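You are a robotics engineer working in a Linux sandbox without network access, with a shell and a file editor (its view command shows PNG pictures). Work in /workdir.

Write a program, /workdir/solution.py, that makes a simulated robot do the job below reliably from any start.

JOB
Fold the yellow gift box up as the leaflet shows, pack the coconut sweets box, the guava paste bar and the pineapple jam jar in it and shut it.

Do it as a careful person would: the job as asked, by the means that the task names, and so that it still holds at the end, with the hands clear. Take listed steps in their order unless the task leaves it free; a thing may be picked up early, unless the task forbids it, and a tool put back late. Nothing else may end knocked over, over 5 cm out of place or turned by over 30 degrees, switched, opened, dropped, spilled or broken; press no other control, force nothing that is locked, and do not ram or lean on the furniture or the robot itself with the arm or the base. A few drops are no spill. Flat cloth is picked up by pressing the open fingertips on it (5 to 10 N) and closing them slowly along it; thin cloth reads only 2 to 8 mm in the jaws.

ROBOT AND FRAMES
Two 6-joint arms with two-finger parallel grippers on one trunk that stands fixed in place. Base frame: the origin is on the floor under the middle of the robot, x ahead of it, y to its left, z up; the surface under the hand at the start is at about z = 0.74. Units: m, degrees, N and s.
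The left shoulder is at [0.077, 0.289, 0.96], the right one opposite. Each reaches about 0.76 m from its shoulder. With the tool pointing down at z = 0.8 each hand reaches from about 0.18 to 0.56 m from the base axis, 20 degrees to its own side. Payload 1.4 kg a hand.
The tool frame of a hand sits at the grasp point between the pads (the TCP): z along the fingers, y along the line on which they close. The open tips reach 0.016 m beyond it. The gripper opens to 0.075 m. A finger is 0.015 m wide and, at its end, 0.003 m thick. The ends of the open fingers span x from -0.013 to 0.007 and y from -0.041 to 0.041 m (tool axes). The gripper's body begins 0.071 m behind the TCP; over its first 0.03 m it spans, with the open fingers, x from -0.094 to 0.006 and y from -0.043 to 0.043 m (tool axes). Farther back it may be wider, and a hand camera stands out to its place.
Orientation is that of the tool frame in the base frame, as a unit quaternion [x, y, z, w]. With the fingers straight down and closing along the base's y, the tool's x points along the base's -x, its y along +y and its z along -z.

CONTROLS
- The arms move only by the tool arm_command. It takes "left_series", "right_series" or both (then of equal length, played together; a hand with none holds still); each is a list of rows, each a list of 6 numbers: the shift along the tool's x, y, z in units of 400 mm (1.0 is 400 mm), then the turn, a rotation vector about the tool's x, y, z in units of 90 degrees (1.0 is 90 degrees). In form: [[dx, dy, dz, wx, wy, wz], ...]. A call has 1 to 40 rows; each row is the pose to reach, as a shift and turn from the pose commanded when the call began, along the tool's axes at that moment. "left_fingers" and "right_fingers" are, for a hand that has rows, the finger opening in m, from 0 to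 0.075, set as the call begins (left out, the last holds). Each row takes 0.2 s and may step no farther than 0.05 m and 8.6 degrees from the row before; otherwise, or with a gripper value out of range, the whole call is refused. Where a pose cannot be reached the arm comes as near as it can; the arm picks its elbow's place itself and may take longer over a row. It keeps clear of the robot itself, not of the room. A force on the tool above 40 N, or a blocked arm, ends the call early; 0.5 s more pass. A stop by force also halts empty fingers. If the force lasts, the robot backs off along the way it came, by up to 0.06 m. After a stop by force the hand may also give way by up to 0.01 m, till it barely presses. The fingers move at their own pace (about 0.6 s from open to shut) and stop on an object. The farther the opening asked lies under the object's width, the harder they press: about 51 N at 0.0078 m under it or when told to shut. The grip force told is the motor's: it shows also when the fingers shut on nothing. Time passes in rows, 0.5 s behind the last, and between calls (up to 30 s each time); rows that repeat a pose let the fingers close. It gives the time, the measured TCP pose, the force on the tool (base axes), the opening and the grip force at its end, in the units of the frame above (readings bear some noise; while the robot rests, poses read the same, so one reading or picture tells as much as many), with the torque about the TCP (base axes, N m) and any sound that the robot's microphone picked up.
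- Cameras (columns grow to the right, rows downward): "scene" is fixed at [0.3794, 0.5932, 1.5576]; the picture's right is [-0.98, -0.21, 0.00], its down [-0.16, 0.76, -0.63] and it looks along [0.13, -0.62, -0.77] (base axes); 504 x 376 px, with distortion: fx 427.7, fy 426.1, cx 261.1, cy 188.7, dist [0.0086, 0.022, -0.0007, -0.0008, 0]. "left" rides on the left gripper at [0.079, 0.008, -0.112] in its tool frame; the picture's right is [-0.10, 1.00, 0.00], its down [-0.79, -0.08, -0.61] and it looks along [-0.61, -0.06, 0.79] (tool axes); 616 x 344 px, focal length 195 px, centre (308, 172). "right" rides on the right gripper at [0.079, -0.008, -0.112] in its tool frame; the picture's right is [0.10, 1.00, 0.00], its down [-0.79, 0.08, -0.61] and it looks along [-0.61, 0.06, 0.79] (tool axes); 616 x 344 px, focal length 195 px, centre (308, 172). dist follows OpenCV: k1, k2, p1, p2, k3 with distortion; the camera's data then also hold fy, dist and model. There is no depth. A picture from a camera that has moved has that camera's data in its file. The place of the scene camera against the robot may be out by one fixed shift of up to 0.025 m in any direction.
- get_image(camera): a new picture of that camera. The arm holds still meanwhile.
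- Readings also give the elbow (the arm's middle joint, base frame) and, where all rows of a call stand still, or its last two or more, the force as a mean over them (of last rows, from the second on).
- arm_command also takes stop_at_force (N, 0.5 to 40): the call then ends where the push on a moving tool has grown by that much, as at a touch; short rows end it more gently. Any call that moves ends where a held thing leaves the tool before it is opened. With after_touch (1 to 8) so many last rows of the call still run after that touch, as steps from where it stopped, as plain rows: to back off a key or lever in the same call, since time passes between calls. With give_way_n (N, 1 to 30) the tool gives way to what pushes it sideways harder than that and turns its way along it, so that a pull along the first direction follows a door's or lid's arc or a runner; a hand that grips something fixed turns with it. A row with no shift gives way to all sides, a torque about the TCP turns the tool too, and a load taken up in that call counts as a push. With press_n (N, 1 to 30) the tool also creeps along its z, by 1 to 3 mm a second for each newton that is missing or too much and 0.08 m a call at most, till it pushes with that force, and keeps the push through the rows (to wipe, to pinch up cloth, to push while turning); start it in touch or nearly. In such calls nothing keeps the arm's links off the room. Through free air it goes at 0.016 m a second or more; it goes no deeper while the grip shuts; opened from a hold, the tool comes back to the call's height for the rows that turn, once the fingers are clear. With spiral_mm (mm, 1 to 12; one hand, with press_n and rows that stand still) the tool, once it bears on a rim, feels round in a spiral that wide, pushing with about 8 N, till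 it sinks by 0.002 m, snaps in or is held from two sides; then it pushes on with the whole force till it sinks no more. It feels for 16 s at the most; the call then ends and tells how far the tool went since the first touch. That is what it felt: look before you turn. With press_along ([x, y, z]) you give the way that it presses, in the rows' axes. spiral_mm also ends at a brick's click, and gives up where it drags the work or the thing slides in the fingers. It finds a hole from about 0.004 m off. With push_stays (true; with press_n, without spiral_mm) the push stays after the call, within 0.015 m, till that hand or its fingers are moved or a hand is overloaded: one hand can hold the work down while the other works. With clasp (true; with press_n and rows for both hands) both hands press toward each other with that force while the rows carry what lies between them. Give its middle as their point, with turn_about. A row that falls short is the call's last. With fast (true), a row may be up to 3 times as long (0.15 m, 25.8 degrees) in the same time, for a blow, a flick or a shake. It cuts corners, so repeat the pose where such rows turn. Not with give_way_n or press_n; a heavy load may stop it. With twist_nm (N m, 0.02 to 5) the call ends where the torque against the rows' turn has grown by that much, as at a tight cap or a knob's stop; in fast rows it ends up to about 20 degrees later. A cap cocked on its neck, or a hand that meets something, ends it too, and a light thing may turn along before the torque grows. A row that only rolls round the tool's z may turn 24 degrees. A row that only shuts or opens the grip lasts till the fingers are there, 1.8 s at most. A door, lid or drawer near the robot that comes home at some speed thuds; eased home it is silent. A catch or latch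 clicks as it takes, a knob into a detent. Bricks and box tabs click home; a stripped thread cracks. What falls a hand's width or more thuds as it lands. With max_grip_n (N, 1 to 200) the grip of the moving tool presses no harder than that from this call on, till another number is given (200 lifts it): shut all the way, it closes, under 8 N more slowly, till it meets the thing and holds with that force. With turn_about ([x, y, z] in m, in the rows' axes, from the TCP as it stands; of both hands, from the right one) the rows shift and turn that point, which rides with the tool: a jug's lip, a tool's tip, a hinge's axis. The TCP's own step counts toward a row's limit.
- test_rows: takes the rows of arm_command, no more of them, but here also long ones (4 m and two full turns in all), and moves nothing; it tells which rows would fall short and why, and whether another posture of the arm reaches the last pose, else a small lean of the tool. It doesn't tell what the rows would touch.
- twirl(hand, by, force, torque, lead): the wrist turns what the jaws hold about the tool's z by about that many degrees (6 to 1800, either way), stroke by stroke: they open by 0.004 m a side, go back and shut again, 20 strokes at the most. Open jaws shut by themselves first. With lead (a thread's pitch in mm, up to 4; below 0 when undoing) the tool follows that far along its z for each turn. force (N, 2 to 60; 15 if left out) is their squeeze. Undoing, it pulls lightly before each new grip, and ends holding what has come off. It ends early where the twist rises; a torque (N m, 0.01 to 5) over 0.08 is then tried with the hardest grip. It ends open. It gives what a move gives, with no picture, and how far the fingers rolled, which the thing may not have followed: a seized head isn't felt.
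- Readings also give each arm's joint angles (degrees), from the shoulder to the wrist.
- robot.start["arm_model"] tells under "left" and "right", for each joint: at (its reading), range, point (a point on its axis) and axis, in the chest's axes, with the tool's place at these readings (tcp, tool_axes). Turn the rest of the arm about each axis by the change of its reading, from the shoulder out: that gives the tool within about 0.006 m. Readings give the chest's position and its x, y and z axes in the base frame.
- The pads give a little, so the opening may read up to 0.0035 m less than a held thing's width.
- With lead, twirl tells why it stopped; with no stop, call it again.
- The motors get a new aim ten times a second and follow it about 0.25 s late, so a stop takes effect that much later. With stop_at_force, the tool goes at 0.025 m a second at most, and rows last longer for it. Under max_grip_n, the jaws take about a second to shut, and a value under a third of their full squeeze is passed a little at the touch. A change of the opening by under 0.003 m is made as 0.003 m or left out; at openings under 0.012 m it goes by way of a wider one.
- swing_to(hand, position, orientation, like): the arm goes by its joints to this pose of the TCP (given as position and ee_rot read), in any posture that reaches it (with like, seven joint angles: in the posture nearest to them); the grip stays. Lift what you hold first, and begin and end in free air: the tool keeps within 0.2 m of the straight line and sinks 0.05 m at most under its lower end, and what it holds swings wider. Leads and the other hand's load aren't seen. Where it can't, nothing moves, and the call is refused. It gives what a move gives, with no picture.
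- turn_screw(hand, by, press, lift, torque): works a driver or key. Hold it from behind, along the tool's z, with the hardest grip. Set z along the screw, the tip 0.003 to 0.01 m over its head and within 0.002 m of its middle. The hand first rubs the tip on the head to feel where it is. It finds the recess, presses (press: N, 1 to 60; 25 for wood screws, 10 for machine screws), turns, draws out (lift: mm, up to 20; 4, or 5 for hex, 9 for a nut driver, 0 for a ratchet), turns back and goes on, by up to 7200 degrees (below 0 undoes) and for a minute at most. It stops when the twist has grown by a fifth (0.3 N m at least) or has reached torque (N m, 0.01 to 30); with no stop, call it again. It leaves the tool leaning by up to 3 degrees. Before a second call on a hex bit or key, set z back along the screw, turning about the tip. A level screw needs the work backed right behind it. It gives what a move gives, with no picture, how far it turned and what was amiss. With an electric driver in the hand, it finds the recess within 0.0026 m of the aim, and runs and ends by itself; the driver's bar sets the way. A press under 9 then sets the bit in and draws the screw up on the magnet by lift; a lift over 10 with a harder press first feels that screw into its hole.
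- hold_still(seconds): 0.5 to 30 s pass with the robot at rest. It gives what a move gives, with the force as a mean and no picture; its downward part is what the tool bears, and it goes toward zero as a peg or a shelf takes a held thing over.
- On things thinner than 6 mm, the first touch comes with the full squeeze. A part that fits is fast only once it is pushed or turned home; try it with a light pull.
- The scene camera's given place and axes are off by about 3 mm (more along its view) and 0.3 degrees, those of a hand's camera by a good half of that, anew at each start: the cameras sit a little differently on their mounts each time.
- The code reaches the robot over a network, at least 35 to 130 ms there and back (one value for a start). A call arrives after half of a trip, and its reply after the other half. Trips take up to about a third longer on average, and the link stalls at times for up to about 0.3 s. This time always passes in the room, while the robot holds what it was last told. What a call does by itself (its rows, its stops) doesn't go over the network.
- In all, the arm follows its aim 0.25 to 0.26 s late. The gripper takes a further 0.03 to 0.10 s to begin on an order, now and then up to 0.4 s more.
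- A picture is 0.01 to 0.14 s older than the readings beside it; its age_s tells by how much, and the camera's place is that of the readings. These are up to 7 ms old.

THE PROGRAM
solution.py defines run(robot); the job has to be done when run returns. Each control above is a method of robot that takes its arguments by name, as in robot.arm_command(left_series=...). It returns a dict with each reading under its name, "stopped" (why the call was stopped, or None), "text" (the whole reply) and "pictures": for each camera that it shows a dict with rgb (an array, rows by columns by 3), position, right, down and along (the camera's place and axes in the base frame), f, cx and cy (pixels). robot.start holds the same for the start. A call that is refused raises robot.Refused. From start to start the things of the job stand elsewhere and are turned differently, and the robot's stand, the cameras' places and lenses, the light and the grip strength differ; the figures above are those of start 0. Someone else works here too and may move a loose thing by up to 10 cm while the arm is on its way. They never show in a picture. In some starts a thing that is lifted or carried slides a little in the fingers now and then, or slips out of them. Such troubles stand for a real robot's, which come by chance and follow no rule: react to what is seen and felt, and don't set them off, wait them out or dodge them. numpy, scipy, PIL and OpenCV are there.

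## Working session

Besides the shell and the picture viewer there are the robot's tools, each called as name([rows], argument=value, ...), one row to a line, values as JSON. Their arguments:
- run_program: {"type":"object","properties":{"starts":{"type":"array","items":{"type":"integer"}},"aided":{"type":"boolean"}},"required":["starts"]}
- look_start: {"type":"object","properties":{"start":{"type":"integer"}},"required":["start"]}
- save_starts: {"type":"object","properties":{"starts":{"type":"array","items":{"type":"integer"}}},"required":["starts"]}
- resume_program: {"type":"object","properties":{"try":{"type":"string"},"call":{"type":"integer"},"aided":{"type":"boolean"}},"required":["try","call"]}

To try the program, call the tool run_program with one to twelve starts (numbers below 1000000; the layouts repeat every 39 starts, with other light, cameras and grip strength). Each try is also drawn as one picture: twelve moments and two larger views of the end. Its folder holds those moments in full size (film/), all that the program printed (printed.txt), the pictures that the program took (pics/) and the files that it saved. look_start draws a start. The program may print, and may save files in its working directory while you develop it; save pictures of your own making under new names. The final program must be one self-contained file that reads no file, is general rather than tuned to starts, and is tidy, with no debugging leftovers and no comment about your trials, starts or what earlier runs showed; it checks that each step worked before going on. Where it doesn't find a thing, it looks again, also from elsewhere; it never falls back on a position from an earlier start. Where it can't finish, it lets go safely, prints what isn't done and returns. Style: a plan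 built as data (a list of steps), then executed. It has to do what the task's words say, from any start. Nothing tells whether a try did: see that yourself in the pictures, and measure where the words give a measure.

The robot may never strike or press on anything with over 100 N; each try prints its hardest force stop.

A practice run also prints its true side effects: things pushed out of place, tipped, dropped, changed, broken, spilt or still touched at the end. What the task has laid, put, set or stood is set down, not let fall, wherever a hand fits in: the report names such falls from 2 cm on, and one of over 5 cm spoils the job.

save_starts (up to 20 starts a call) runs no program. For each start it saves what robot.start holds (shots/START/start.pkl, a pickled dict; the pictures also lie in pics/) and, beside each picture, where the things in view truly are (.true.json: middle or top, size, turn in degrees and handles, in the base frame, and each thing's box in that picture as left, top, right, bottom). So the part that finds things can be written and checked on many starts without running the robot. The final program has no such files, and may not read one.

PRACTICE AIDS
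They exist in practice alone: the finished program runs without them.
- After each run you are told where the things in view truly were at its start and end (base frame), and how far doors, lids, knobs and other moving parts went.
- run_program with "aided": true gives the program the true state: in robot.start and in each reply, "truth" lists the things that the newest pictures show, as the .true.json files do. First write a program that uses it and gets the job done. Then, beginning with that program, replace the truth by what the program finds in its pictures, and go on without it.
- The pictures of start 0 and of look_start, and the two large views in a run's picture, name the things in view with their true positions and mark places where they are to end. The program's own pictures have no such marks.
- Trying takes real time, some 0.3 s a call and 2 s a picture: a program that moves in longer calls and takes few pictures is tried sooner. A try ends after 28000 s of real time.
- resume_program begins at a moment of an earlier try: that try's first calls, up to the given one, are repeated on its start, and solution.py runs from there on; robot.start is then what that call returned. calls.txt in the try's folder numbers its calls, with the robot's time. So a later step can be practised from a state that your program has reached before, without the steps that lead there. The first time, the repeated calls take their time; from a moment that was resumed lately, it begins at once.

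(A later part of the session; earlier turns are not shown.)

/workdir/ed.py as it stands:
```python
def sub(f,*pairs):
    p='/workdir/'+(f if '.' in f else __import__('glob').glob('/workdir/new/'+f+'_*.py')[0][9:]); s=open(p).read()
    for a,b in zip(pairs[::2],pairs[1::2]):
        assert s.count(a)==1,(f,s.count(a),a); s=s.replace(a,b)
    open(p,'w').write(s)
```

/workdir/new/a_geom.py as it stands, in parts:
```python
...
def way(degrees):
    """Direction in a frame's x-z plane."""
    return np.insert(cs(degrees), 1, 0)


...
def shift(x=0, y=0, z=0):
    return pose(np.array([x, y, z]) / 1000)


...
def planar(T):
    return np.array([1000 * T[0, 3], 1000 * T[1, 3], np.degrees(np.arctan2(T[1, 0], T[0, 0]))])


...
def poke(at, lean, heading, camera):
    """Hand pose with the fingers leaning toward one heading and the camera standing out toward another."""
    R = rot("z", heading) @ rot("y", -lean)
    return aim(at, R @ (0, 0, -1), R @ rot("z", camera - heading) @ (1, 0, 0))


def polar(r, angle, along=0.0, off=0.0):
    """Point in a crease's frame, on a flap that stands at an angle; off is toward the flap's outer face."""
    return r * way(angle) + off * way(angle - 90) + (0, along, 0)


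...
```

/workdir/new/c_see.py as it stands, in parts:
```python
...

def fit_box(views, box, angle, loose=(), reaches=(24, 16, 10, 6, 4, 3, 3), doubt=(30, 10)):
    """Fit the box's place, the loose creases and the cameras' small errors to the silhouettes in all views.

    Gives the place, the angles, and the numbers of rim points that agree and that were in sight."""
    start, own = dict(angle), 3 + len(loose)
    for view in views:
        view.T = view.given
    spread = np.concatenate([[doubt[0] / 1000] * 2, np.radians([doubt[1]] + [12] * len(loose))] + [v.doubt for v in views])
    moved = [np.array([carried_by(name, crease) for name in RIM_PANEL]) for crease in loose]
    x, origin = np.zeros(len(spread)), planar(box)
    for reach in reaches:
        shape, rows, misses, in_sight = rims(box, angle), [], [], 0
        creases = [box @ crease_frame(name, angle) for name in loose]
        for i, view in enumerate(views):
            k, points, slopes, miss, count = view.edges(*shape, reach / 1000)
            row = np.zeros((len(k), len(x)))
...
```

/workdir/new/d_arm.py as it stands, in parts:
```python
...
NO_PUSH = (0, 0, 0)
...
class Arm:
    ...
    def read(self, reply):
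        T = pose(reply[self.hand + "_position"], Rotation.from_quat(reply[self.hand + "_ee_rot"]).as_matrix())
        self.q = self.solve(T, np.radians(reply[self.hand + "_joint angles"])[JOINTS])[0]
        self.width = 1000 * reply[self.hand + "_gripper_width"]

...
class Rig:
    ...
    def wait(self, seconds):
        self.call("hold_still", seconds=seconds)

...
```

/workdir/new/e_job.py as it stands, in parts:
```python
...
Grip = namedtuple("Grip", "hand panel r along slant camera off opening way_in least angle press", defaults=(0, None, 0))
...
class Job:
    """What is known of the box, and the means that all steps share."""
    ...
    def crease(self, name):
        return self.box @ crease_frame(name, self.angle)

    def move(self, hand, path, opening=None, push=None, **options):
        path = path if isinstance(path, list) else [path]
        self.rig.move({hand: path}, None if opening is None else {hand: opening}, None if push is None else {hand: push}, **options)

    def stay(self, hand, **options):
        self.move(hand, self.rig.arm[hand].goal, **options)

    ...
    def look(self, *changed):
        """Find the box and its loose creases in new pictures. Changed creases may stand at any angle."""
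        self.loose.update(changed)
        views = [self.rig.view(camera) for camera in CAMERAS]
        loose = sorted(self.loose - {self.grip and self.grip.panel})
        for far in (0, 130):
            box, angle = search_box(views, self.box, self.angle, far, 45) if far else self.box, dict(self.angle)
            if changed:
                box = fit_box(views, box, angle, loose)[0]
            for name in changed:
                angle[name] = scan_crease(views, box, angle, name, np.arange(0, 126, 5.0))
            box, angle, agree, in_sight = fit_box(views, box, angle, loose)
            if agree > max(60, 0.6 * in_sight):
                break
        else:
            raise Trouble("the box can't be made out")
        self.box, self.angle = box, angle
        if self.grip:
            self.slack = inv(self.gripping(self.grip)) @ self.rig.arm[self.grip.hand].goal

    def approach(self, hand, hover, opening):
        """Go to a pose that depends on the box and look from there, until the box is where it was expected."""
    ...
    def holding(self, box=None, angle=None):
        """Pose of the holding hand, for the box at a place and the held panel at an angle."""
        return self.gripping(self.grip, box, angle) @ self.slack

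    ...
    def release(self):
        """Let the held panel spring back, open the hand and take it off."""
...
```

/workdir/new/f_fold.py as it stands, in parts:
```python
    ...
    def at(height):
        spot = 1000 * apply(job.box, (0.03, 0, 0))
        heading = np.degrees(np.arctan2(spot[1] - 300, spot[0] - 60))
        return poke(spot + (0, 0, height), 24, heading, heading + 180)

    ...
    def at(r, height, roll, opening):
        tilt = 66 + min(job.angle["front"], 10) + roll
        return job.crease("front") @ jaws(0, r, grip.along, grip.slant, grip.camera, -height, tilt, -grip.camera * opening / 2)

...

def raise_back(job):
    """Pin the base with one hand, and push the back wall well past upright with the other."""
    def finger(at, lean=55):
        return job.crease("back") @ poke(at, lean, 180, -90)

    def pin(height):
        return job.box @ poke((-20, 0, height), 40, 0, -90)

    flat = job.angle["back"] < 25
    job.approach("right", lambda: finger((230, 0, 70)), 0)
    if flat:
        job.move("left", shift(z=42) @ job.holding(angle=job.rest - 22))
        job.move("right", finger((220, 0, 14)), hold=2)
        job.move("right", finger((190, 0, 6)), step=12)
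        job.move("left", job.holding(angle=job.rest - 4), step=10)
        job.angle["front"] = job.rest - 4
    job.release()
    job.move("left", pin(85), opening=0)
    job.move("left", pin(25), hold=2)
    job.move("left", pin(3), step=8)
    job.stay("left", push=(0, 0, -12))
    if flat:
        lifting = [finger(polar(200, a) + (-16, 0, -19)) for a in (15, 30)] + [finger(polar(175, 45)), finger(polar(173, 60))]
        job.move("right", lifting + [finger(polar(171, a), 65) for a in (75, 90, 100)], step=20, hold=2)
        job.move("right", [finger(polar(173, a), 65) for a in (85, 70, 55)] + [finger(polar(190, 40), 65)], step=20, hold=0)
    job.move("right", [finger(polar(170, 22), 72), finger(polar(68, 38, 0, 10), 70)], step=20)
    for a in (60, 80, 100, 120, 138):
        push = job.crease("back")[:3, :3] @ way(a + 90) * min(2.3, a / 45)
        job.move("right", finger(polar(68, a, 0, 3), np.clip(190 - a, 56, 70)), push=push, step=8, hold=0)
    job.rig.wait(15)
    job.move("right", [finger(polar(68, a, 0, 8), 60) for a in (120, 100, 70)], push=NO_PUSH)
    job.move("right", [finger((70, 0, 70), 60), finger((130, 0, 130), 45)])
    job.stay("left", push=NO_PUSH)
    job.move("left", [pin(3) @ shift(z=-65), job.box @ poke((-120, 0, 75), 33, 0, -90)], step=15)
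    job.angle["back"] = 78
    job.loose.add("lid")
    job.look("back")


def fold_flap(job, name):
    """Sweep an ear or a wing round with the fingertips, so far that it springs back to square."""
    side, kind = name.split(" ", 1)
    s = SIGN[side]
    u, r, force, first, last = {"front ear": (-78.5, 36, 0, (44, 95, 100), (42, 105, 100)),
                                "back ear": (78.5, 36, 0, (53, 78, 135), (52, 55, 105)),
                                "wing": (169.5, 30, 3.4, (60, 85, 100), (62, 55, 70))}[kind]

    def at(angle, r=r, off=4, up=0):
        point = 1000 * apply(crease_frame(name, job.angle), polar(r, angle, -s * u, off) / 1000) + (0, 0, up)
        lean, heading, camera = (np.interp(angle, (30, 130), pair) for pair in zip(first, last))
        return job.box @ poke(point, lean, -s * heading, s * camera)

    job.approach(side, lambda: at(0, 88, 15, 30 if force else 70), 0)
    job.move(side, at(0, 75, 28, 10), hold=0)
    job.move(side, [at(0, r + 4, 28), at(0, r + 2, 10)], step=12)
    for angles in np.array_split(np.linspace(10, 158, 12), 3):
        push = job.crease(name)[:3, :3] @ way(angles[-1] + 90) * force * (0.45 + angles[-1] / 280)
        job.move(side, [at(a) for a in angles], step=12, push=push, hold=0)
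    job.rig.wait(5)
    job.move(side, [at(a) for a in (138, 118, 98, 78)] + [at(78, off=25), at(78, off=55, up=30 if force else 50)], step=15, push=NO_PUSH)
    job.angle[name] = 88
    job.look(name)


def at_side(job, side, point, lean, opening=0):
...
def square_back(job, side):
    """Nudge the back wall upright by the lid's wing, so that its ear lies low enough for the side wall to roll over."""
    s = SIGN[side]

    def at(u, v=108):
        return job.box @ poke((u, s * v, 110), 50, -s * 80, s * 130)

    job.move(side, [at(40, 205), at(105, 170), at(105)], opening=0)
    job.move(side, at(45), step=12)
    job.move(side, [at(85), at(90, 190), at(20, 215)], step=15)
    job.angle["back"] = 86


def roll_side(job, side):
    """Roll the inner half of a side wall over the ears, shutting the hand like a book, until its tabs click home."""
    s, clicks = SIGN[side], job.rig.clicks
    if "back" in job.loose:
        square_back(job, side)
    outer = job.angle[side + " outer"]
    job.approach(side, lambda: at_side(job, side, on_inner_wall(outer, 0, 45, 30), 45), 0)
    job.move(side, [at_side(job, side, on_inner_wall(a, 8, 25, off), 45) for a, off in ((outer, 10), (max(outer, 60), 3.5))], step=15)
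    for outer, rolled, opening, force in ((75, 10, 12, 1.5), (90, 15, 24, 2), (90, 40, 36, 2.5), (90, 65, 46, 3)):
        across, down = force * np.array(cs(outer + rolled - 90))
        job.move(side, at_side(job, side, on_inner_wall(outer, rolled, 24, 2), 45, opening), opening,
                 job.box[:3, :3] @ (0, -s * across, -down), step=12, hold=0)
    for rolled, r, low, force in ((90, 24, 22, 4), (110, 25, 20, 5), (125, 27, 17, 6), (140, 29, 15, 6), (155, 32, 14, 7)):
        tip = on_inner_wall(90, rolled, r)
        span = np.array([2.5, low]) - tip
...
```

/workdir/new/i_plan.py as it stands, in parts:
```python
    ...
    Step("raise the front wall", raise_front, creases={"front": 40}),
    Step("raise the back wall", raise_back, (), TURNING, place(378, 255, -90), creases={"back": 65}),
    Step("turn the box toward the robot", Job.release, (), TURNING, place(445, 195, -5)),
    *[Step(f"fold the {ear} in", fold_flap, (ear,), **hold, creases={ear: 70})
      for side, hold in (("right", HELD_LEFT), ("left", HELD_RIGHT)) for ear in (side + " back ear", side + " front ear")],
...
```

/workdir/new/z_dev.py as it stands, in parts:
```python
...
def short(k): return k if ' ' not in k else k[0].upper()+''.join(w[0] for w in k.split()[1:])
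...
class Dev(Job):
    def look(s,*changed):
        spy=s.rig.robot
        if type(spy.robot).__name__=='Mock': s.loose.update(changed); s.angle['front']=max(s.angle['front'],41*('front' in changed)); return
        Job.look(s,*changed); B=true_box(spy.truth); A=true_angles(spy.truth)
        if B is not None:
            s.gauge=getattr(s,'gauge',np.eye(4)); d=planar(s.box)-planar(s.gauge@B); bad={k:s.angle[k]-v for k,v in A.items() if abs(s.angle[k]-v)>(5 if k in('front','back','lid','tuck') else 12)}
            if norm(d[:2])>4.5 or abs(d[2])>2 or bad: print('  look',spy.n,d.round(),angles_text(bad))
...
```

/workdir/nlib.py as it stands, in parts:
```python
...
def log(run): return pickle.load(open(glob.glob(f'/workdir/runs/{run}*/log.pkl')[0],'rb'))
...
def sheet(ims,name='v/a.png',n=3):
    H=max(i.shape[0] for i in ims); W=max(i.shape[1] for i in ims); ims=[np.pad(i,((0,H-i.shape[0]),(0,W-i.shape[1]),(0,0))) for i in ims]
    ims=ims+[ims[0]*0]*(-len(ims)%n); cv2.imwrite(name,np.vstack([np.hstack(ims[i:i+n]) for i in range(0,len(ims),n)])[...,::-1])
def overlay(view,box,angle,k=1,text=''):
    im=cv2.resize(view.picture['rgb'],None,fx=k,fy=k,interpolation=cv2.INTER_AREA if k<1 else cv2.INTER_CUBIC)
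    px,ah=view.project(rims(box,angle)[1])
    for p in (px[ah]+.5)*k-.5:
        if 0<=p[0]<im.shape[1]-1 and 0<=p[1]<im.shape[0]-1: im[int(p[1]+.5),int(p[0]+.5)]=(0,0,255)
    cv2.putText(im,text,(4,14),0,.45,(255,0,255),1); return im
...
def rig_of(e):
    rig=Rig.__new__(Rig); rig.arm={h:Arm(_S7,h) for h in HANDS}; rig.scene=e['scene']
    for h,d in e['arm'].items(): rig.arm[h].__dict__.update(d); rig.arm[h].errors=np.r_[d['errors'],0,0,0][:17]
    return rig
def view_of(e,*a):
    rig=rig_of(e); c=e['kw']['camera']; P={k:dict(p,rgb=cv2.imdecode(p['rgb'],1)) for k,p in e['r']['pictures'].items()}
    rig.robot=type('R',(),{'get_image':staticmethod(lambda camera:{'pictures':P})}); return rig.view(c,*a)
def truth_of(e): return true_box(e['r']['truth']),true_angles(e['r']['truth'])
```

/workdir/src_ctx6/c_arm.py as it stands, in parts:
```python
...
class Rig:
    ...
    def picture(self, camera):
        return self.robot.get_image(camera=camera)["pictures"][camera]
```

resume_program(try="069_start10", call=159, aided=true)

```text
start 10: the program ran to its end; ended at 470 s after 145 calls; force stops 0; side effects: none; picture: runs/070_start10/film.png
truly, at the start (base frame, m): yellow gift box middle [0.411, 0.068, 0.741], turned -86.0 degrees; coconut sweets box middle [0.607, -0.214, 0.765], turned -85.0 degrees; yellow gift box inside top [0.415, 0.068, 0.743], turned -86.0 degrees; guava paste bar middle [0.522, -0.217, 0.762], turned -85.0 degrees; pineapple jam jar middle [0.44, -0.219, 0.769], turned -88.0 degrees; yellow gift box front wall middle [0.329, 0.062, 0.741], turned to 0.0 degrees (shut 90.0, open 0.0); yellow gift box left front ear middle [0.322, 0.181, 0.741], turned to -0.0 degrees (shut 90.0, open 0.0); yellow gift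 box right front ear middle [0.339, -0.057, 0.741], turned to -0.0 degrees (shut 90.0, open 0.0); yellow gift box left outer wall middle [0.402, 0.192, 0.741], turned to -0.0 degrees (shut 90.0, open 0.0); yellow gift box right outer wall middle [0.419, -0.056, 0.741], turned to -0.0 degrees (shut 90.0, open 0.0); yellow gift box left wall top middle [0.4, 0.22, 0.741], turned to 0.0 degrees (shut 90.0, open 0.0); yellow gift box back wall middle [0.493, 0.074, 0.741], turned to -0.0 degrees (shut 90.0, open 0.0); yellow gift box right wall top middle [0.421, -0.085, 0.741], turned to 0.0 degrees (shut 90.0, open 0.0); yellow gift box left inner wall middle [0.398, 0.249, 0.741], turned to 0.0 degrees (shut 90.0, open 0.0); yellow gift box left back ear middle [0.483, 0.193, 0.741], turned to 0.0 degrees (shut 90.0, open 0.0); yellow gift box right inner wall middle [0.423, -0.113, 0.741], turned to 0.0 degrees (shut 90.0, open 0.0)
truly, at the end (base frame, m): yellow gift box middle [0.438, 0.161, 0.741], turned -84.0 degrees; coconut sweets box middle [0.607, -0.214, 0.765], turned -85.0 degrees; yellow gift box inside top [0.442, 0.162, 0.743], turned -84.0 degrees; guava paste bar middle [0.522, -0.217, 0.762], turned -85.0 degrees; pineapple jam jar middle [0.44, -0.219, 0.769], turned -88.0 degrees; yellow gift box left inner wall middle [0.426, 0.273, 0.805], turned to 63.0 degrees (shut 90.0, open 0.0); yellow gift box left front ear middle [0.378, 0.249, 0.775], turned to 93.7 degrees (shut 90.0, open 0.0); yellow gift box left wall top middle [0.424, 0.291, 0.785], turned to 24.6 degrees (shut 90.0, open 0.0); yellow gift box left outer wall middle [0.426, 0.275, 0.762], turned to 51.8 degrees (shut 90.0, open 0.0); yellow gift box left lid wing middle [0.521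, 0.276, 0.842], turned to -1.0 degrees (shut 90.0, open 0.0); yellow gift box left back ear middle [0.47, 0.262, 0.773], turned to 86.0 degrees (shut 90.0, open 0.0); yellow gift box front wall middle [0.367, 0.154, 0.762], turned to 55.1 degrees (shut 90.0, open 0.0); sweets board middle [0.522, -0.217, 0.745], turned -88.0 degrees; yellow gift box lid middle [0.532, 0.171, 0.841], turned to 2.2 degrees (shut 90.0, open 0.0); yellow gift box right inner wall middle [0.457, -0.019, 0.744], turned to 0.6 degrees (shut 90.0, open 0.0); yellow gift box tuck flap middle [0.557, 0.174, 0.913], turned to 1.1 degrees (shut 90.0, open 0.0)
truly, parts that move: yellow gift box front wall turns from 90 (shut) to 0 (open) degrees: 0 at the start, 0 to 95.2 on the way, 55.1 at the end; yellow gift box left front ear turns from 90 (shut) to 0 (open) degrees: -0 at the start, -0 to 161.5 on the way, 93.7 at the end; yellow gift box right front ear turns from 90 (shut) to 0 (open) degrees: -0 at the start, -0 to 156.8 on the way, 91.4 at the end; yellow gift box left outer wall turns from 90 (shut) to 0 (open) degrees: -0 at the start, -0 to 91.2 on the way, 51.8 at the end; yellow gift box right outer wall turns from 90 (shut) to 0 (open) degrees: -0 at the start, -0.1 to 2.1 on the way, 0.9 at the end; yellow gift box left wall top turns from 90 (shut) to 0 (open) degrees: 0 at the start, -0.1 to 51.2 on the way, 24.6 at the end; yellow gift box back wall turns from 90 (shut) to 0 (open) degrees: -0 at the start, -0 to 132.6 on the way, 68 at the end; yellow gift box right wall top turns from 90 (shut) to 0 (open) degrees: 0 at the start, 0 to 0.9 on the way, 0.9 at the end
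5 ok n187 t302 (426,211,4) front86 Rbe89
6 ok n203 t323 (429,213,6) Rfe92
7 ok n235 t371 (440,160,5) Lbe86
8 ok n251 t393 (442,160,4) Lfe94
  look 257 [-3. -0.  0.] Rfe21
  look 266 [-4.  2.  0.] Rfe25
9 ok n266 t413 (445,156,5) Lo42
  look 275 [-4.  1.  0.] Lo21 Rfe28
  ! 284 stopped in row 2 (left hand): the held thing left  [('roll_side', 1008)]
  ! 285 stopped (left hand): the held thing left the tool; [('roll_side', 1008)]
  ! 292 stopped in row 5 (left hand): the held thing left  [('roll_side', 1013)]
  look 297 [ 1.  1. -1.] Lt58 Li-62 Rfe32
lock the left wall: the tabs did not click
10 FAIL n304 t470 (438,161,5) front55 Lo52 Lt25 Li63
```

```bash
cd /workdir && cat runs/070_start10/calls.txt | sed -n '1,2p'; python3 tr.py 070_start10 251 298 front,back,Lo,Lt,Li,Lbe,Lfe | cut -c1-190
```

```text
1 3.6 s arm_command
2 3.7 s get_image
252 hold:702:661 l(-37,157,75)e(1,0,1)a0 w1 box+3,-1,+0 front87 back68 Lfe94 Lbe86 Lo0 Lt-0 Li-0  
253 hold:704 box+3,-1,+0 front87 back68 Lfe94 Lbe86 Lo0 Lt-0 Li-0  
254 raise_side:967:622 l(-15,233,72)e(0,0,2)a0 w1 box+3,-1,+0 front87 back68 Lfe94 Lbe86 Lo0 Lt-0 Li-0  
258 raise_side:968 r(-83,-70,31)e(-7,-7,-10)a3 w2 box-8,-7,+0 z14 t5 front47 back69 Lfe94 Lbe86 Lo0 Lt-0 Li-0  
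259 raise_side:969 l(-18,222,11)e(-3,-2,-1)a1 w1 box-6,-6,+0 z16 t5 front46 back69 Lfe94 Lbe86 Lo0 Lt-0 Li-0  
260 raise_side:970 l(-17,190,6)e(-2,0,0)a0 w1 r(-80,-72,32)e(-5,-9,-8)a2 w2 box-5,-10,+0 z15 t5 front46 back69 Lfe94 Lbe86 Lo1 Lt-0 Li-0  
261 raise_side:971 l(-13,193,4)e(2,3,-2)a1 w1 r(-56,-63,27)e(4,-2,1)a1 w2 box+6,-4,+0 front87 back69 Lfe94 Lbe86 Lo11 Lt6 Li5  
262 raise_side:973 l(-16,97,85)e(-1,2,-1)a0 w1 box+6,-4,+0 front87 Lfe94 Lbe89 Lo89 Lt7 Li6  
263 raise_side:974 l(-15,179,38)e(0,0,-2)a0 w1 box+6,-4,+0 front87 back69 Lfe94 Lbe86 Lo42 Lt1 Li1  
267 hold:702:661 box+2,+1,-1 front87 back69 Lfe94 Lbe86 Lo41 Lt1 Li1  
268 hold:704 box+2,+1,-1 front87 back69 Lfe94 Lbe86 Lo41 Lt1 Li1  
269 roll_side:996:986 l(103,105,107)e(-2,-3,-3)a1 w1 box+3,+0,-1 front87 Lbe86 Lt1 Li1  
270 roll_side:996:987 l(43,107,108)e(-2,-1,-2)a1 w1 box+3,+0,-1 front87 Lfe94 Lbe86 Lo41 Lt1 Li1  
271 roll_side:996:988 l(20,214,108)e(0,-1,-2)a0 w1 box+3,+0,-1 front87 back65 Lbe86 Lo41 Lt1 Li1  
272 roll_side:998:622 l(-16,188,58)e(-1,-1,-1)a1 w1 box+3,+0,-1 front87 back65 Lfe94 Lbe86 Lo41 Lt1 Li1  
276 roll_side:999 l(-17,140,72)e(-2,0,-2)a1 w1 box+4,-1,+0 front87 Lfe94 Lbe86 Lo64 Lt2 Li2  
277 roll_side:1002 l(-17,119,77)e(-2,-2,0)a1 w11 box+4,-1,+0 front87 Lfe94 Lbe86 Lo82 Lt3 Li2  
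278 roll_side:1002 l(-19,101,75)e(-4,-1,1)a1 w24 box+4,-1,+0 front87 Lfe94 Lbe92 Lo91 Lt11 Li9  
279 roll_side:1002 l(-17,90,67)e(-2,-4,1)a1 w37 box+4,-1,+0 front87 Lfe94 Lbe95 Lo91 Lt29 Li14  
280 roll_side:1002 l(-18,87,54)e(-3,-3,0)a1 w46 box+4,-1,+0 front87 Lfe94 Lbe99 Lo91 Lt48 Li12  
281 roll_side:1008 l(-18,86,42)e(-3,0,1)a1 w50 box+4,-1,+0 front87 Lfe94 Lbe100 Lo91 Lt51 Li28  
282 roll_side:1008 l(-17,88,36)e(-2,3,1)a2 w42 box+4,-1,+0 front87 Lfe98 Lbe97 Lo91 Lt39 Li64  
283 roll_side:1008 l(-16,88,34)e(-1,3,5)a1 w40 box+4,-1,+0 front87 back65 Lfe101 Lbe95 Lo91 Lt32 Li79  
284 roll_side:1008 l(-13,90,40)e(2,4,16)a1 w28 box+4,-1,+0 front87 Lfe94 Lbe89 Lo89 Lt20 Li99  stopped in row 2 (left hand): 
285 roll_side:1008:548 box+4,-1,+0 front87 Lfe94 Lbe89 Lo88 Lt30 Li81  stopped (left hand): the held 
286 roll_side:1008 l(-14,87,34)e(1,1,9)a2 w35 box+5,-1,+0 front87 back66 Lfe95 Lbe93 Lo91 Lt22 Li96  
287 roll_side:1008 l(-12,86,35)e(3,-2,16)a3 w31 box+6,-2,+0 front87 Lfe94 Lbe92 Lo90 Lt19 Li102  
288 roll_side:1009 l(-9,82,38)e(6,-12,22)a4 w29 box+9,-6,-1 front86 back66 Lfe110 Lbe93 Lo91 Lt18 Li104  
289 roll_side:1010 l(-10,84,37)e(5,-11,21)a4 w28 box+9,-6,-1 front86 back67 Lfe94 Lbe91 Lo90 Lt15 Li108  
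290 roll_side:1011 box+9,-6,-1 front86 Lfe94 Lbe91 Lo90 Lt15 Li108  
291 roll_side:1012 l(-1,81,36)e(14,-14,20)a5 w34 box+9,-6,-1 front86 back68 Lfe94 Lbe89 Lo90 Lt16 Li109  
292 roll_side:1013 l(-12,96,80)e(3,2,-5)a1 w28 r(-53,-61,29)e(7,0,3)a1 w2 box+5,+2,+0 z4 t2 front87 Lfe94 Lbe86 Lo62 Lt26 Li69  stopped in row 5 (left hand): 
293 roll_side:1013:548 box+5,+2,+0 z4 t2 front87 Lfe94 Lbe86 Lo62 Lt26 Li69  
294 roll_side:1013 l(-15,97,85)e(0,2,0)a0 w28 box+5,+2,+1 z4 t2 front87 Lfe94 Lbe86 Lo52 Lt25 Li64  
298 withdraw:714 l(-23,92,82)e(-2,0,-3)a1 w40 box+0,-1,+1 z4 t2 front87 Lfe94 Lbe86 Lo52 Lt25 Li63  
```

```bash
cd /workdir && ls src; grep -n "def raise_back" -A48 src/f_steps.py | cut -c1-200; grep -ln "158\|145" e2*.py; cat e22.py | cut -c1-220 | head -40
```

```text
a_geom.py
b_model.py
c_arm.py
d_cal.py
f_steps.py
z_dev.py
e20.py
def run(robot):
    with Dev(robot,'031_start7','turned') as J:
        J.rig.resync(*HANDS); J.grip['left']=(25,0,1); J.angle['front']=46; J.box=place(410,260,-90); J.rest=68
        J.do(fold_back); J.do(turn_back); J.do(let_go,'left')
        J.do(hold_for,'right',place(450,155,5)); J.look('right'); J.do(fold_ear,'bearL'); J.do(fold_ear,'fearL'); J.look('left'); J.do(raise_side,'L'); J.do(roll_side,'L')
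```

```bash
cd /workdir && grep -n "def fold_back" -A42 src/f_steps.py | cut -c1-220; grep -n "def nudge" -A16 src/f_steps.py e2[3-6].py | cut -c1-220 | head -30; for r in 044 045 046 047 049 051; do ls -d runs/${r}_*; head -12 runs/${r}_*/printed.txt | cut -c1-150 | grep -i back; done
```

```text
78:def fold_back(job):
79-    carry(job, "left", BACK_PLACE)
80-    a = job.angle["front"]
81-    W = lambda p, lean=55: job.crease("back") @ poke(p, lean, 180, -90)
82-    job.rig.move(left=lift(42) @ job.at_front("left", a - 19), right=W((230, 0, 70)), fingers={"right": 0})
83-    job.move("right", W((218, 0, 14)), hold=1)
84-    job.move("right", W((190, 0, 6)), step=.012, hold=1)
85-    job.move("left", job.at_front("left", a - 6), step=.01)
86-    leave_front(job, "left")
87-    D = lambda z, lean=40: job.box @ poke((-20, 0, z), lean, 0, -90)
88-    job.move("left", D(85), opening=0)
89-    job.move("left", D(25), hold=1)
90-    job.move("left", D(3), step=.008)
91-    job.move("left", [D(3)] * 2, push=(0, 0, -12))
92-    job.look("right")
93-    edge = [polar(200, t) + (-16, 0, -19) for t in (15, 30)]
94-    job.move("right", [W(p) for p in edge + [polar(175, 45), polar(173, 60)]] + [W(polar(171, t), 65) for t in (75, 90, 100)], step=.02, hold=2)
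95-    job.move("right", [W(polar(173, t), 65) for t in (85, 70, 55)] + [W(polar(190, 40), 65), W(polar(170, 22), 72), W(polar(68, 38, 0, 10), 70)], step=.02)
96-    def bend(t, force):
97-        job.move("right", W(polar(68, t, 0, 3), np.clip(190 - t, 56, 70)), push=job.crease("back")[:3, :3] @ polar(0, t, 0, -force), step=.008)
98-    for t in (60, 80, 100, 120, 138):
99-        bend(t, min(2.3, t / 45))
100-    job.note("135", *HANDS)
101-    job.move("left", D(3), push=NO_PUSH)
102-    away = D(3) @ pose((0, 0, -.065))
103-    job.move("left", [away, job.box @ poke((-120, 0, 62), 33, 0, -90), job.box @ poke((-175, 0, 75), 18, 0, -90)], step=.015)
104-    job.note("left gone", "right")
105-    force, last = 2.5, polar(68, 158, 0, 3)
106-    for _ in range(6):
107-        tip = apply(inv(job.crease("back")) @ job.rig.arm["right"].pose(), TIP) * 1000
108-        if tip[2] < last[2] + 2:
109-            break
110-        height = max(tip[2] - 14, last[2])
111-        run = np.sqrt(68 ** 2 - height ** 2) - np.sqrt(68 ** 2 - tip[2] ** 2)
112-        job.move("right", W((tip[0] - .7 * run, 0, height), 52), push=(0, 0, -force), step=.006, hold=1)
113-        job.note(force, "right")
114-        force += .6
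115-    job.wait(15)
116-    job.note("dwelt", "right")
117-    tip = apply(inv(job.crease("back")) @ job.rig.arm["right"].pose(), TIP) * 1000
118-    job.box = job.box @ pose(((tip - last)[0] / 1000, 0, 0))
119-    job.move("right", [W(polar(68, t, 0, 8), 60) for t in (140, 120, 100, 70)], push=NO_PUSH, step=.025)
120-    job.angle["back"] = 88
src/f_steps.py:188:def nudge(job, side):
src/f_steps.py-189-    hand, s = WORKER[side], SIDES[side]
src/f_steps.py-190-    at = lambda u, v=108, z=110: job.box @ poke((u, s * v, z), 50, -s * 80, s * 130)
src/f_steps.py-191-    job.move(hand, [at(40, 175), at(105, 160), at(105)], opening=0, hold=1)
src/f_steps.py-192-    job.move(hand, at(45), step=.012, hold=1)
src/f_steps.py-193-    job.move(hand, [at(85), at(90, 175)], step=.012)
src/f_steps.py-194-
src/f_steps.py-195-
src/f_steps.py-196-def raise_side(job, side):
src/f_steps.py-197-    hand, s = WORKER[side], SIDES[side]
src/f_steps.py-198-    holder = OTHER[hand]
src/f_steps.py-199-    at = lambda point, opening=0: at_side(job, side, point, 45, opening)
src/f_steps.py-200-    edge = job.box @ pose((0, -s * .2, 0))
src/f_steps.py-201-    raised = lift(6) @ edge @ pose(R=rot("x", s * 7)) @ inv(edge) @ job.box
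src/f_steps.py-202-    job.rig.move(**{holder: job.at_front(holder, job.rest - 10, box=raised), hand: at((135, 70))}, fingers={hand: 0}, push={holder: NO_PUSH})
src/f_steps.py-203-    job.move(hand, at((125, 12)), hold=1)
src/f_steps.py-204-    job.note("lifted", *HANDS)
--
e25.py:17:def nudge(job,side):
e25.py-18-    hand,s=WORKER[side],SIDES[side]
e25.py-19-    at=lambda u,v=108,z=110: job.box@poke((u,s*v,z),50,-s*80,s*130)
e25.py-20-    job.move(hand,[at(40,175),at(105,160),at(105)],opening=0,hold=1); job.note('behind',hand)
e25.py-21-    job.move(hand,[at(40)],step=.012,hold=1); job.note('nudged',hand)
e25.py-22-    job.move(hand,[at(85),at(90,175)],step=.012); job.note('off',hand)
e25.py-23-def run(robot):
e25.py-24-    with Dev(robot,'044_start7','fold_ear_fearL') as J:
e25.py-25-        h='left'; J.look(h); J.do(nudge,'L'); J.look(h); J.do(raise2,'L')
e25.py-26-        W=lambda a,F: J.box[:3,:3]@(0,-F*cs(a)[0],-F*cs(a)[1])
e25.py-27-        for outer,rolled,w,F in ((75,10,12,1.5),(90,15,24,2),(90,40,36,2.5),(90,65,46,3)):
e25.py-28-            tip=inner_face(outer,rolled,24,2)
runs/044_start7
70 look right box+0,+1,+0 front=46 back=3 lid=3
77 135 l(-20,-2,0)e(-2,-2,-3)w0 r(10,2,53)e(2,2,4)w0 box+0,+1,+0 front=46 back=133 lid=3
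79 left gone r(6,0,54)e(-2,0,5)w0 box-1,+7,+0 front=46 back=130 lid=5
80 2.5 r(-5,2,49)e(-1,2,10)w0 box+0,+14,+0 front=46 back=135 lid=6
81 3.1 r(-14,3,47)e(-2,3,12)w0 box+1,+21,-1 front=46 back=138 lid=7 bearL=-3 bearR=-3
82 3.7 r(-24,4,45)e(-3,4,12)w0 box+3,+30,-1 front=46 back=140 lid=8 bearL=-6 bearR=-6
83 4.3 r(-32,6,44)e(-2,6,13)w0 box+4,+37,-1 front=46 back=141 lid=8 bearL=-9 bearR=-9
84 4.8999999999999995 r(-39,6,43)e(-1,6,13)w0 box+5,+43,-1 front=46 back=142 lid=9 bearL=-12 bearR=-12
85 5.499999999999999 r(-45,6,42)e(-1,6,12)w0 box+5,+48,-1 front=46 back=144 lid=9 bearL=-16 bearR=-16
86 dwelt r(-46,6,40)e(-2,6,11)w0 box+5,+48,-1 front=46 back=145 lid=9 bearL=-21 bearR=-21
89 look left box+0,-13,+0 front=45 back=87 lid=6 bearL=-9 bearR=-9
MARK fold_back 89
runs/045_start7
143 on l(-8,92,56)e(-3,-1,1)w0 box+0,+0,+0 front=87 back=82 fearL=86 bearL=88 outerL=50 topL=43 innerL=76
144 6 l(-8,93,53)e(-3,0,-1)w0 r(-60,-58,21)e(1,-1,-2)w2 box+0,+0,+0 front=87 back=82 fearL=86 bearL=88 outerL=50 topL=43 innerL=76
145 12 l(-8,94,52)e(-3,1,-2)w0 r(-60,-58,21)e(1,-1,-2)w2 box+0,+0,+0 front=87 back=82 fearL=86 bearL=88 outerL=50 topL=43 innerL=77
146 18 l(-9,94,52)e(-4,1,-2)w0 r(-60,-58,21)e(1,-1,-2)w2 box+0,+0,+0 front=87 back=82 fearL=86 bearL=87 outerL=50 topL=43 innerL=77
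147 24 l(-9,95,51)e(-4,2,-3)w0 r(-60,-58,21)e(1,-1,-2)w2 box+0,+0,+0 front=87 back=83 fearL=86 bearL=87 outerL=49 topL=43 innerL=78
runs/046_start7
139 up l(-10,92,31)e(5,-3,1)w15 box+0,+0,+0 front=87 back=82 fearL=89 bearL=89 outerL=89 topL=59 innerL=109 bearR=-9
140 shut l(-11,94,31)e(4,-1,1)w9 box-1,+0,+1 front=87 back=82 fearL=90 bearL=90 outerL=90 topL=62 innerL=118 bearR=-9
141 6 l(-12,95,29)e(3,0,9)w8 r(-61,-57,21)e(3,-3,-2)w2 box-1,+0,+0 front=87 back=82 fearL=90 bearL=90 outerL=90 topL=62 innerL=118 bearR=-9
142 12 l(-13,94,28)e(2,-1,8)w8 r(-61,-57,21)e(3,-3,-2)w2 box-1,+0,+0 front=87 back=82 fearL=90 bearL=90 outerL=90 topL=62 innerL=118 bearR=-9
143 18 l(-16,94,25)e(-1,0,5)w8 r(-61,-57,21)e(3,-3,-2)w2 box-1,+0,+0 front=87 back=82 fearL=90 bearL=90 outerL=90 topL=62 innerL=118 bearR=-9
144 24 l(-20,95,21)e(-5,0,1)w8 r(-61,-57,21)e(3,-3,-3)w2 box-1,+0,+0 front=87 back=82 fearL=90 bearL=90 outerL=90 topL=62 innerL=118 bearR=-9
145 hard l(-20,95,21)e(-5,0,1)w8 box-1,+0,+0 front=87 back=82 fearL=90 bearL=90 outerL=90 topL=62 innerL=118 bearR=-9
146 relax l(-11,94,29)e(4,-1,9)w8 box-1,+0,+0 front=87 back=82 fearL=90 bearL=90 outerL=90 topL=62 innerL=118 bearR=-9
147 open l(-10,94,31)e(5,0,11)w24 box+0,+0,+0 front=87 back=82 fearL=89 bearL=89 outerL=89 topL=56 innerL=104 bearR=-9
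runs/047_start7
130 (90, 48, [-31.0, 59.0], [[69, 58], [101, 23]]) box+0,+0,+0 front=87 back=78 fearL=90 bearL=100 outerL=90 topL=70 innerL=12
131 (110, 41, [-31.0, 49.0], [[71, 54], [104, 24]]) box+0,+0,+0 front=87 back=79 fearL=90 bearL=101 outerL=91 topL=72 innerL=21
132 (125, 38, [-29.0, 41.0], [[70, 42], [101, 18]]) box+0,+0,+0 front=87 back=79 fearL=91 bearL=97 outerL=90 topL=61 innerL=58
133 (140, 33, [-26.0, 34.0], [[73, 29], [102, 11]]) box+0,+0,+0 front=87 back=79 fearL=89 bearL=90 outerL=88 topL=61 innerL=83
135 (155, 26, [-22.0, 26.0], [[77, 23], [101, 12]]) box+0,+0,+0 front=87 back=80 fearL=89 bearL=89 outerL=88 topL=60 innerL=96
136 (168, 16, [-16.0, 18.0], [[82, 17], [101, 12]]) box+0,+0,+0 front=87 back=80 fearL=89 bearL=89 outerL=89 topL=61 innerL=104
137 ('shut', [[88, 2], [99, 2]]) box+0,+0,+0 front=87 back=82 fearL=90 bearL=90 outerL=90 topL=62 innerL=115
138 hard l(-25,95,2)e(-10,0,-8)w9 box+0,+0,+0 front=87 back=82 fearL=90 bearL=90 outerL=90 topL=63 innerL=117
139 relax l(-19,98,9)e(-4,3,-6)w9 box+1,+3,+0 z3 t1 front=87 back=82 fearL=90 bearL=90 outerL=90 topL=63 innerL=116
140 open l(-15,94,14)e(0,-1,-1)w24 box+2,+4,+0 z2 t1 front=86 back=82 fearL=89 bearL=89 outerL=89 topL=58 innerL=107
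runs/049_start7
119 look left box-2,-1,+0 front=87 back=76 fearL=86 bearL=92 bearR=-9
120 behind l(103,107,105)e(-2,-1,-5)w0 box+0,+0,+0 front=87 back=76 lid=5 bearL=92 bearR=-9
122 off l(91,176,109)e(1,1,-1)w0 box-1,+0,+0 front=88 back=87 lid=6 bearL=92 bearR=-9
123 look left box-1,+0,+0 front=88 back=87 bearL=92 bearR=-9
129 look left box+8,-3,-1 front=87 back=83 fearL=86 bearL=92 outerL=56 topL=8 innerL=6 bearR=-9
133 up box+0,+0,+0 front=87 back=83 fearL=90 bearL=92 outerL=90 topL=46 innerL=12 bearR=-9
134 (90, 50, [-29.0, 59.0], [[68, 54], [104, 19]]) box+0,+0,+0 front=87 back=83 fearL=89 bearL=92 outerL=89 topL=80 innerL=11 bearR=-9
135 (110, 42, [-30.0, 49.0], [[71, 49], [102, 21]]) box+0,+0,+0 front=87 back=83 fearL=89 bearL=94 outerL=89 topL=86 innerL=16 bearR=-9
runs/051_start7
154 front free box+0,+2,+0 front=88 back=88 fearL=90 bearL=90 outerL=90 topL=83 innerL=98
159 bent l(-16,104,20)e(-3,9,-2)w9 r(38,-68,18)e(-5,-6,-7)w0 box+1,+11,+1 back=89 fearL=90 bearL=90 outerL=90 topL=83 innerL=97 bearR=133 wingR=7
168 lifted l(-18,99,39)e(-3,1,-2)w9 r(-17,-224,9)e(-2,-1,-3)w0 box-2,+2,+0 z31 t6 front=88 back=89 lid=3 fearL=90 bearL=90 outerL=90 topL=83 innerL=98
```

```bash
cd /workdir && cat > lk.py <<'E'
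"""python3 lk.py RUN n [changed,..]: replay the look that ends at call n; estimate in blue, truth in red"""
from nlib import *
L={e['n']:e for e in log(sys.argv[1])}; ims=[]
for n in map(int,sys.argv[2].split(',')):
    E=[L[k] for k in (n-2,n-1,n)]; e=E[0]; V=[view_of(x) for x in E]; A=dict(e['angle']); B=None; TA={}
    for k in range(n-12,n+1):
        if k in L: b,a=truth_of(L[k]); B=B if b is None else b; TA.update(a)
    J=Dev.__new__(Dev); J.rig=rig_of(e); it=iter(V); J.rig.view=lambda c:next(it); J.box=e['box']; J.angle=A; J.loose=set(e['loose']); J.grip=e['grip'] and Grip(*e['grip'])
    try: Job.look(J,*(sys.argv[3].split(',') if len(sys.argv)>3 else ()))
    except Trouble as t: print(t)
    print(n,(planar(J.box)-planar(e.get('gauge',np.eye(4))@B)).round(1),' '.join('%s %.0f>%.0f/%.0f'%(short(k),e['angle'][k],J.angle[k],TA.get(k,-99)) for k in sorted(J.loose)))
    for v in V:
        im=v.picture['rgb'].copy(); k=~v.other&~v.card; im[k]=im[k]//2+(0,40,0); v.picture=dict(v.picture,rgb=im); ims.append(overlay(v,J.box,J.angle))
sheet(ims)
E
python3 lk.py 070_start10 257,275
```

```text
257 [-2.9 -0.3  0.2] back 68>68/68 front 88>88/87 Lbe 90>90/86 Lfe 90>92/94 lid 3>3/-99 Rbe 99>93/89 Rfe 98>113/92
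275 [-3.7  0.6  0.3] back 86>64/65 front 88>88/87 Lbe 94>96/86 Lfe 92>92/94 Lo 49>63/41 lid 3>4/2 Rbe 92>93/89 Rfe 116>120/91
```

View /workdir/v/a.png

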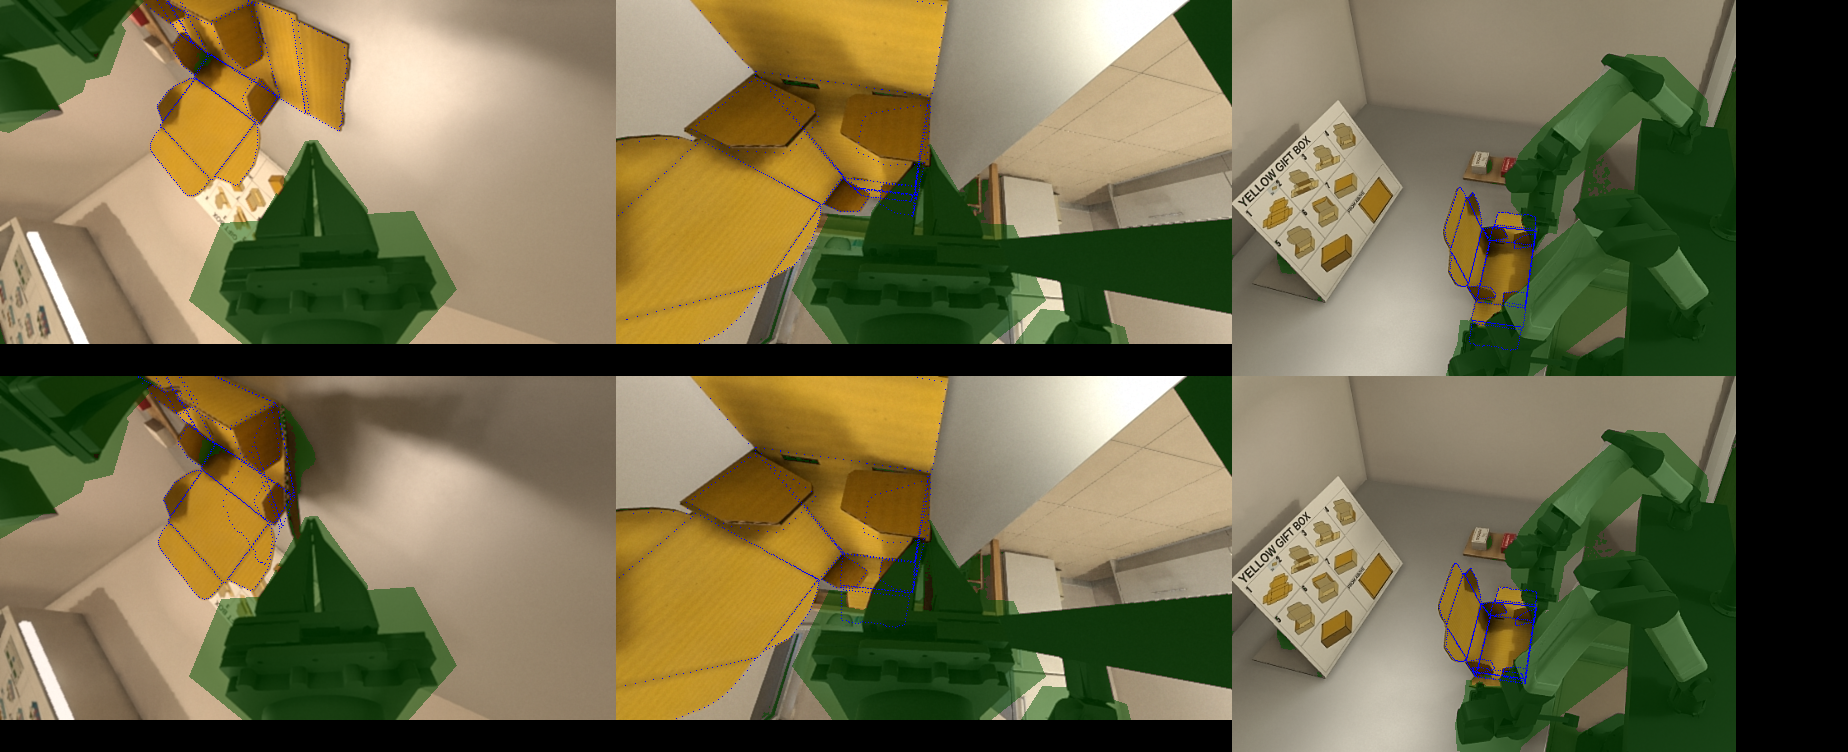

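```bash
cd /workdir && cat > p.py <<'E'
from ed import sub
s=open('new/f_fold.py').read()
a=s.index('def raise_back'); b=s.index('def fold_flap')
s=s[:a]+'''def raise_back(job):
    """Pin the base with one hand, and push the back wall over with the other, so far that it springs back to upright."""
    def finger(at, lean=55):
        return job.crease("back") @ poke(at, lean, 180, -90)

    def pin(height):
        return job.box @ poke((-20, 0, height), 40, 0, -90)

    def push_over(angle, lean, force, slope):
        job.move("right", finger(polar(43, angle, 0, 3), lean), push=job.crease("back")[:3, :3] @ way(slope) * force, step=8, hold=0)

    job.approach("right", lambda: finger((230, 0, 70)), 0)
    start = job.angle["back"]
    if start < 8:
        job.move("left", shift(z=42) @ job.holding(angle=job.rest - 22))
        job.move("right", finger((220, 0, 14)), hold=2)
        job.move("right", finger((190, 0, 6)), step=12)
        job.move("left", job.holding(angle=job.rest - 4), step=10)
        job.angle["front"] = job.rest - 4
    job.release()
    job.move("left", pin(85), opening=0)
    job.move("left", pin(25), hold=2)
    job.move("left", pin(3), step=8)
    job.stay("left", push=(0, 0, -12))
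    if start < 52:
        lifting = {15: finger(polar(200, 15) + (-16, 0, -19)), 30: finger(polar(200, 30) + (-16, 0, -19)),
                   45: finger(polar(175, 45)), **{a: finger(polar(171, a), 62) for a in (60, 75, 90, 105, 118)}}
        job.move("right", [finger((225, 0, 20))] * (start >= 8) + [T for a, T in lifting.items() if a > start - 8], step=20)
        job.rig.wait(5)
        job.move("right", [finger(polar(173, a), 62) for a in (100, 85, 70, 50)], step=20, hold=0)
    job.move("right", [finger(polar(150, 35), 66), finger(polar(43, 54, 0, 10), 66)], step=20)
    for angle in (75, 95, 115, 135):
        push_over(angle, np.clip(180 - angle, 52, 66), angle / 32, min(angle + 90, 236))
    job.move("left", [pin(3), pin(3) @ shift(z=-65), job.box @ poke((-120, 0, 62), 33, 0, -90), job.box @ poke((-175, 0, 75), 18, 0, -90)],
             push=NO_PUSH, step=15)
    for angle, force, slope in ((141, 7, 245), (145, 11, 246), (149, 16, 247)):
        push_over(angle, 48, force, slope)
    job.rig.wait(20)
    push_over(140, 50, 4, 240)
    job.move("right", [finger(polar(43, a, 0, 8), 60) for a in (125, 105, 75)], push=NO_PUSH)
    job.move("right", [finger((75, 0, 70), 60), finger((130, 0, 130), 45)])
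    job.angle["back"] = 88
    job.loose.add("lid")
    job.look("back")


'''+s[b:]
open('new/f_fold.py','w').write(s)
sub('f','''    job.move(side, [at(40, 205), at(105, 170), at(105)], opening=0)
    job.move(side, at(45), step=12)
    job.move(side, [at(85), at(90, 190), at(20, 215)], step=15)
    job.angle["back"] = 86
''','''    behind = 80 + 110 / np.tan(np.radians(job.angle["back"]))
    job.move(side, [at(30, 205), at(behind, 175), at(behind)], opening=0)
    job.move(side, at(42), step=12)
    job.move(side, [at(85), at(90, 190), at(20, 215)], step=15)
    job.angle["back"] = 88
''','''    job.angle[name] = 88
    job.look(name)
''','''    job.angle[name] = 88
    job.look(name)
    job.loose.discard(name)
''','''    outer = job.angle[side + " outer"]
''','''    outer = min(job.angle[side + " outer"], 48)
''')
sub('c','def fit_box(views, box, angle, loose=(), reaches','def fit_box(views, box, angle, loose={}, reaches',
'[doubt[1]] + [12] * len(loose)','[doubt[1], *loose.values()]',
'''    Gives the place, the angles,''','''    Loose tells by how much each such crease may have turned. Gives the place, the angles,''',' and the numbers of rim points that agree and that were in sight."""',''' and the numbers
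    of rim points that agree and that were in sight."""''')
sub('e','loose = sorted(self.loose - {self.grip and self.grip.panel})','loose = {name: 12 if name in changed else 5 for name in sorted(self.loose - {self.grip and self.grip.panel})}')
sub('i','creases={"back": 65}','creases={"back": 83}','creases={ear: 70}','creases={ear: 55}')
E
python3 p.py; python3 ndry.py "(3,11)" | cut -c1-150;  P=1 python3 ndry.py "(3,3)" | grep -i "reach\|fail"
```

```text
3 raise the back wall  rows 222 states 86
      table right 13  raise_back:101 122
      box left -3 ('body', 'front') raise_back:107 135
4 turn the box toward the robot  rows 84 states 172
5 fold the right back ear in  rows 124 states 202
      box right -9 ('body', 'right wing') fold_flap:151 243
6 fold the right front ear in  rows 50 states 246
      box right -4 ('body', 'lid') fold_flap:149 260
7 fold the left back ear in  rows 152 states 266
      box left -9 ('body', 'left wing') fold_flap:151 317
8 fold the left front ear in  rows 50 states 320
      box left -4 ('body', 'lid') fold_flap:149 334
9 raise the left wall  rows 72 states 340
10 lock the left wall  rows 109 states 367
      box left -7 ('body', 'left inner') roll_side:217 395
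11 raise the right wall  rows 123 states 408
      box left 7 ('j5', 'tuck') hold:150 435
```

```bash
cd /workdir && sed -i 's/poke((-120, 0, 62), 33/poke((-120, 0, 72), 33/' new/f_fold.py && ./nmk "last=12,run='069_start10',first=3"
```

```text
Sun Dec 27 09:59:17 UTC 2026
resume 069_start10 98
```

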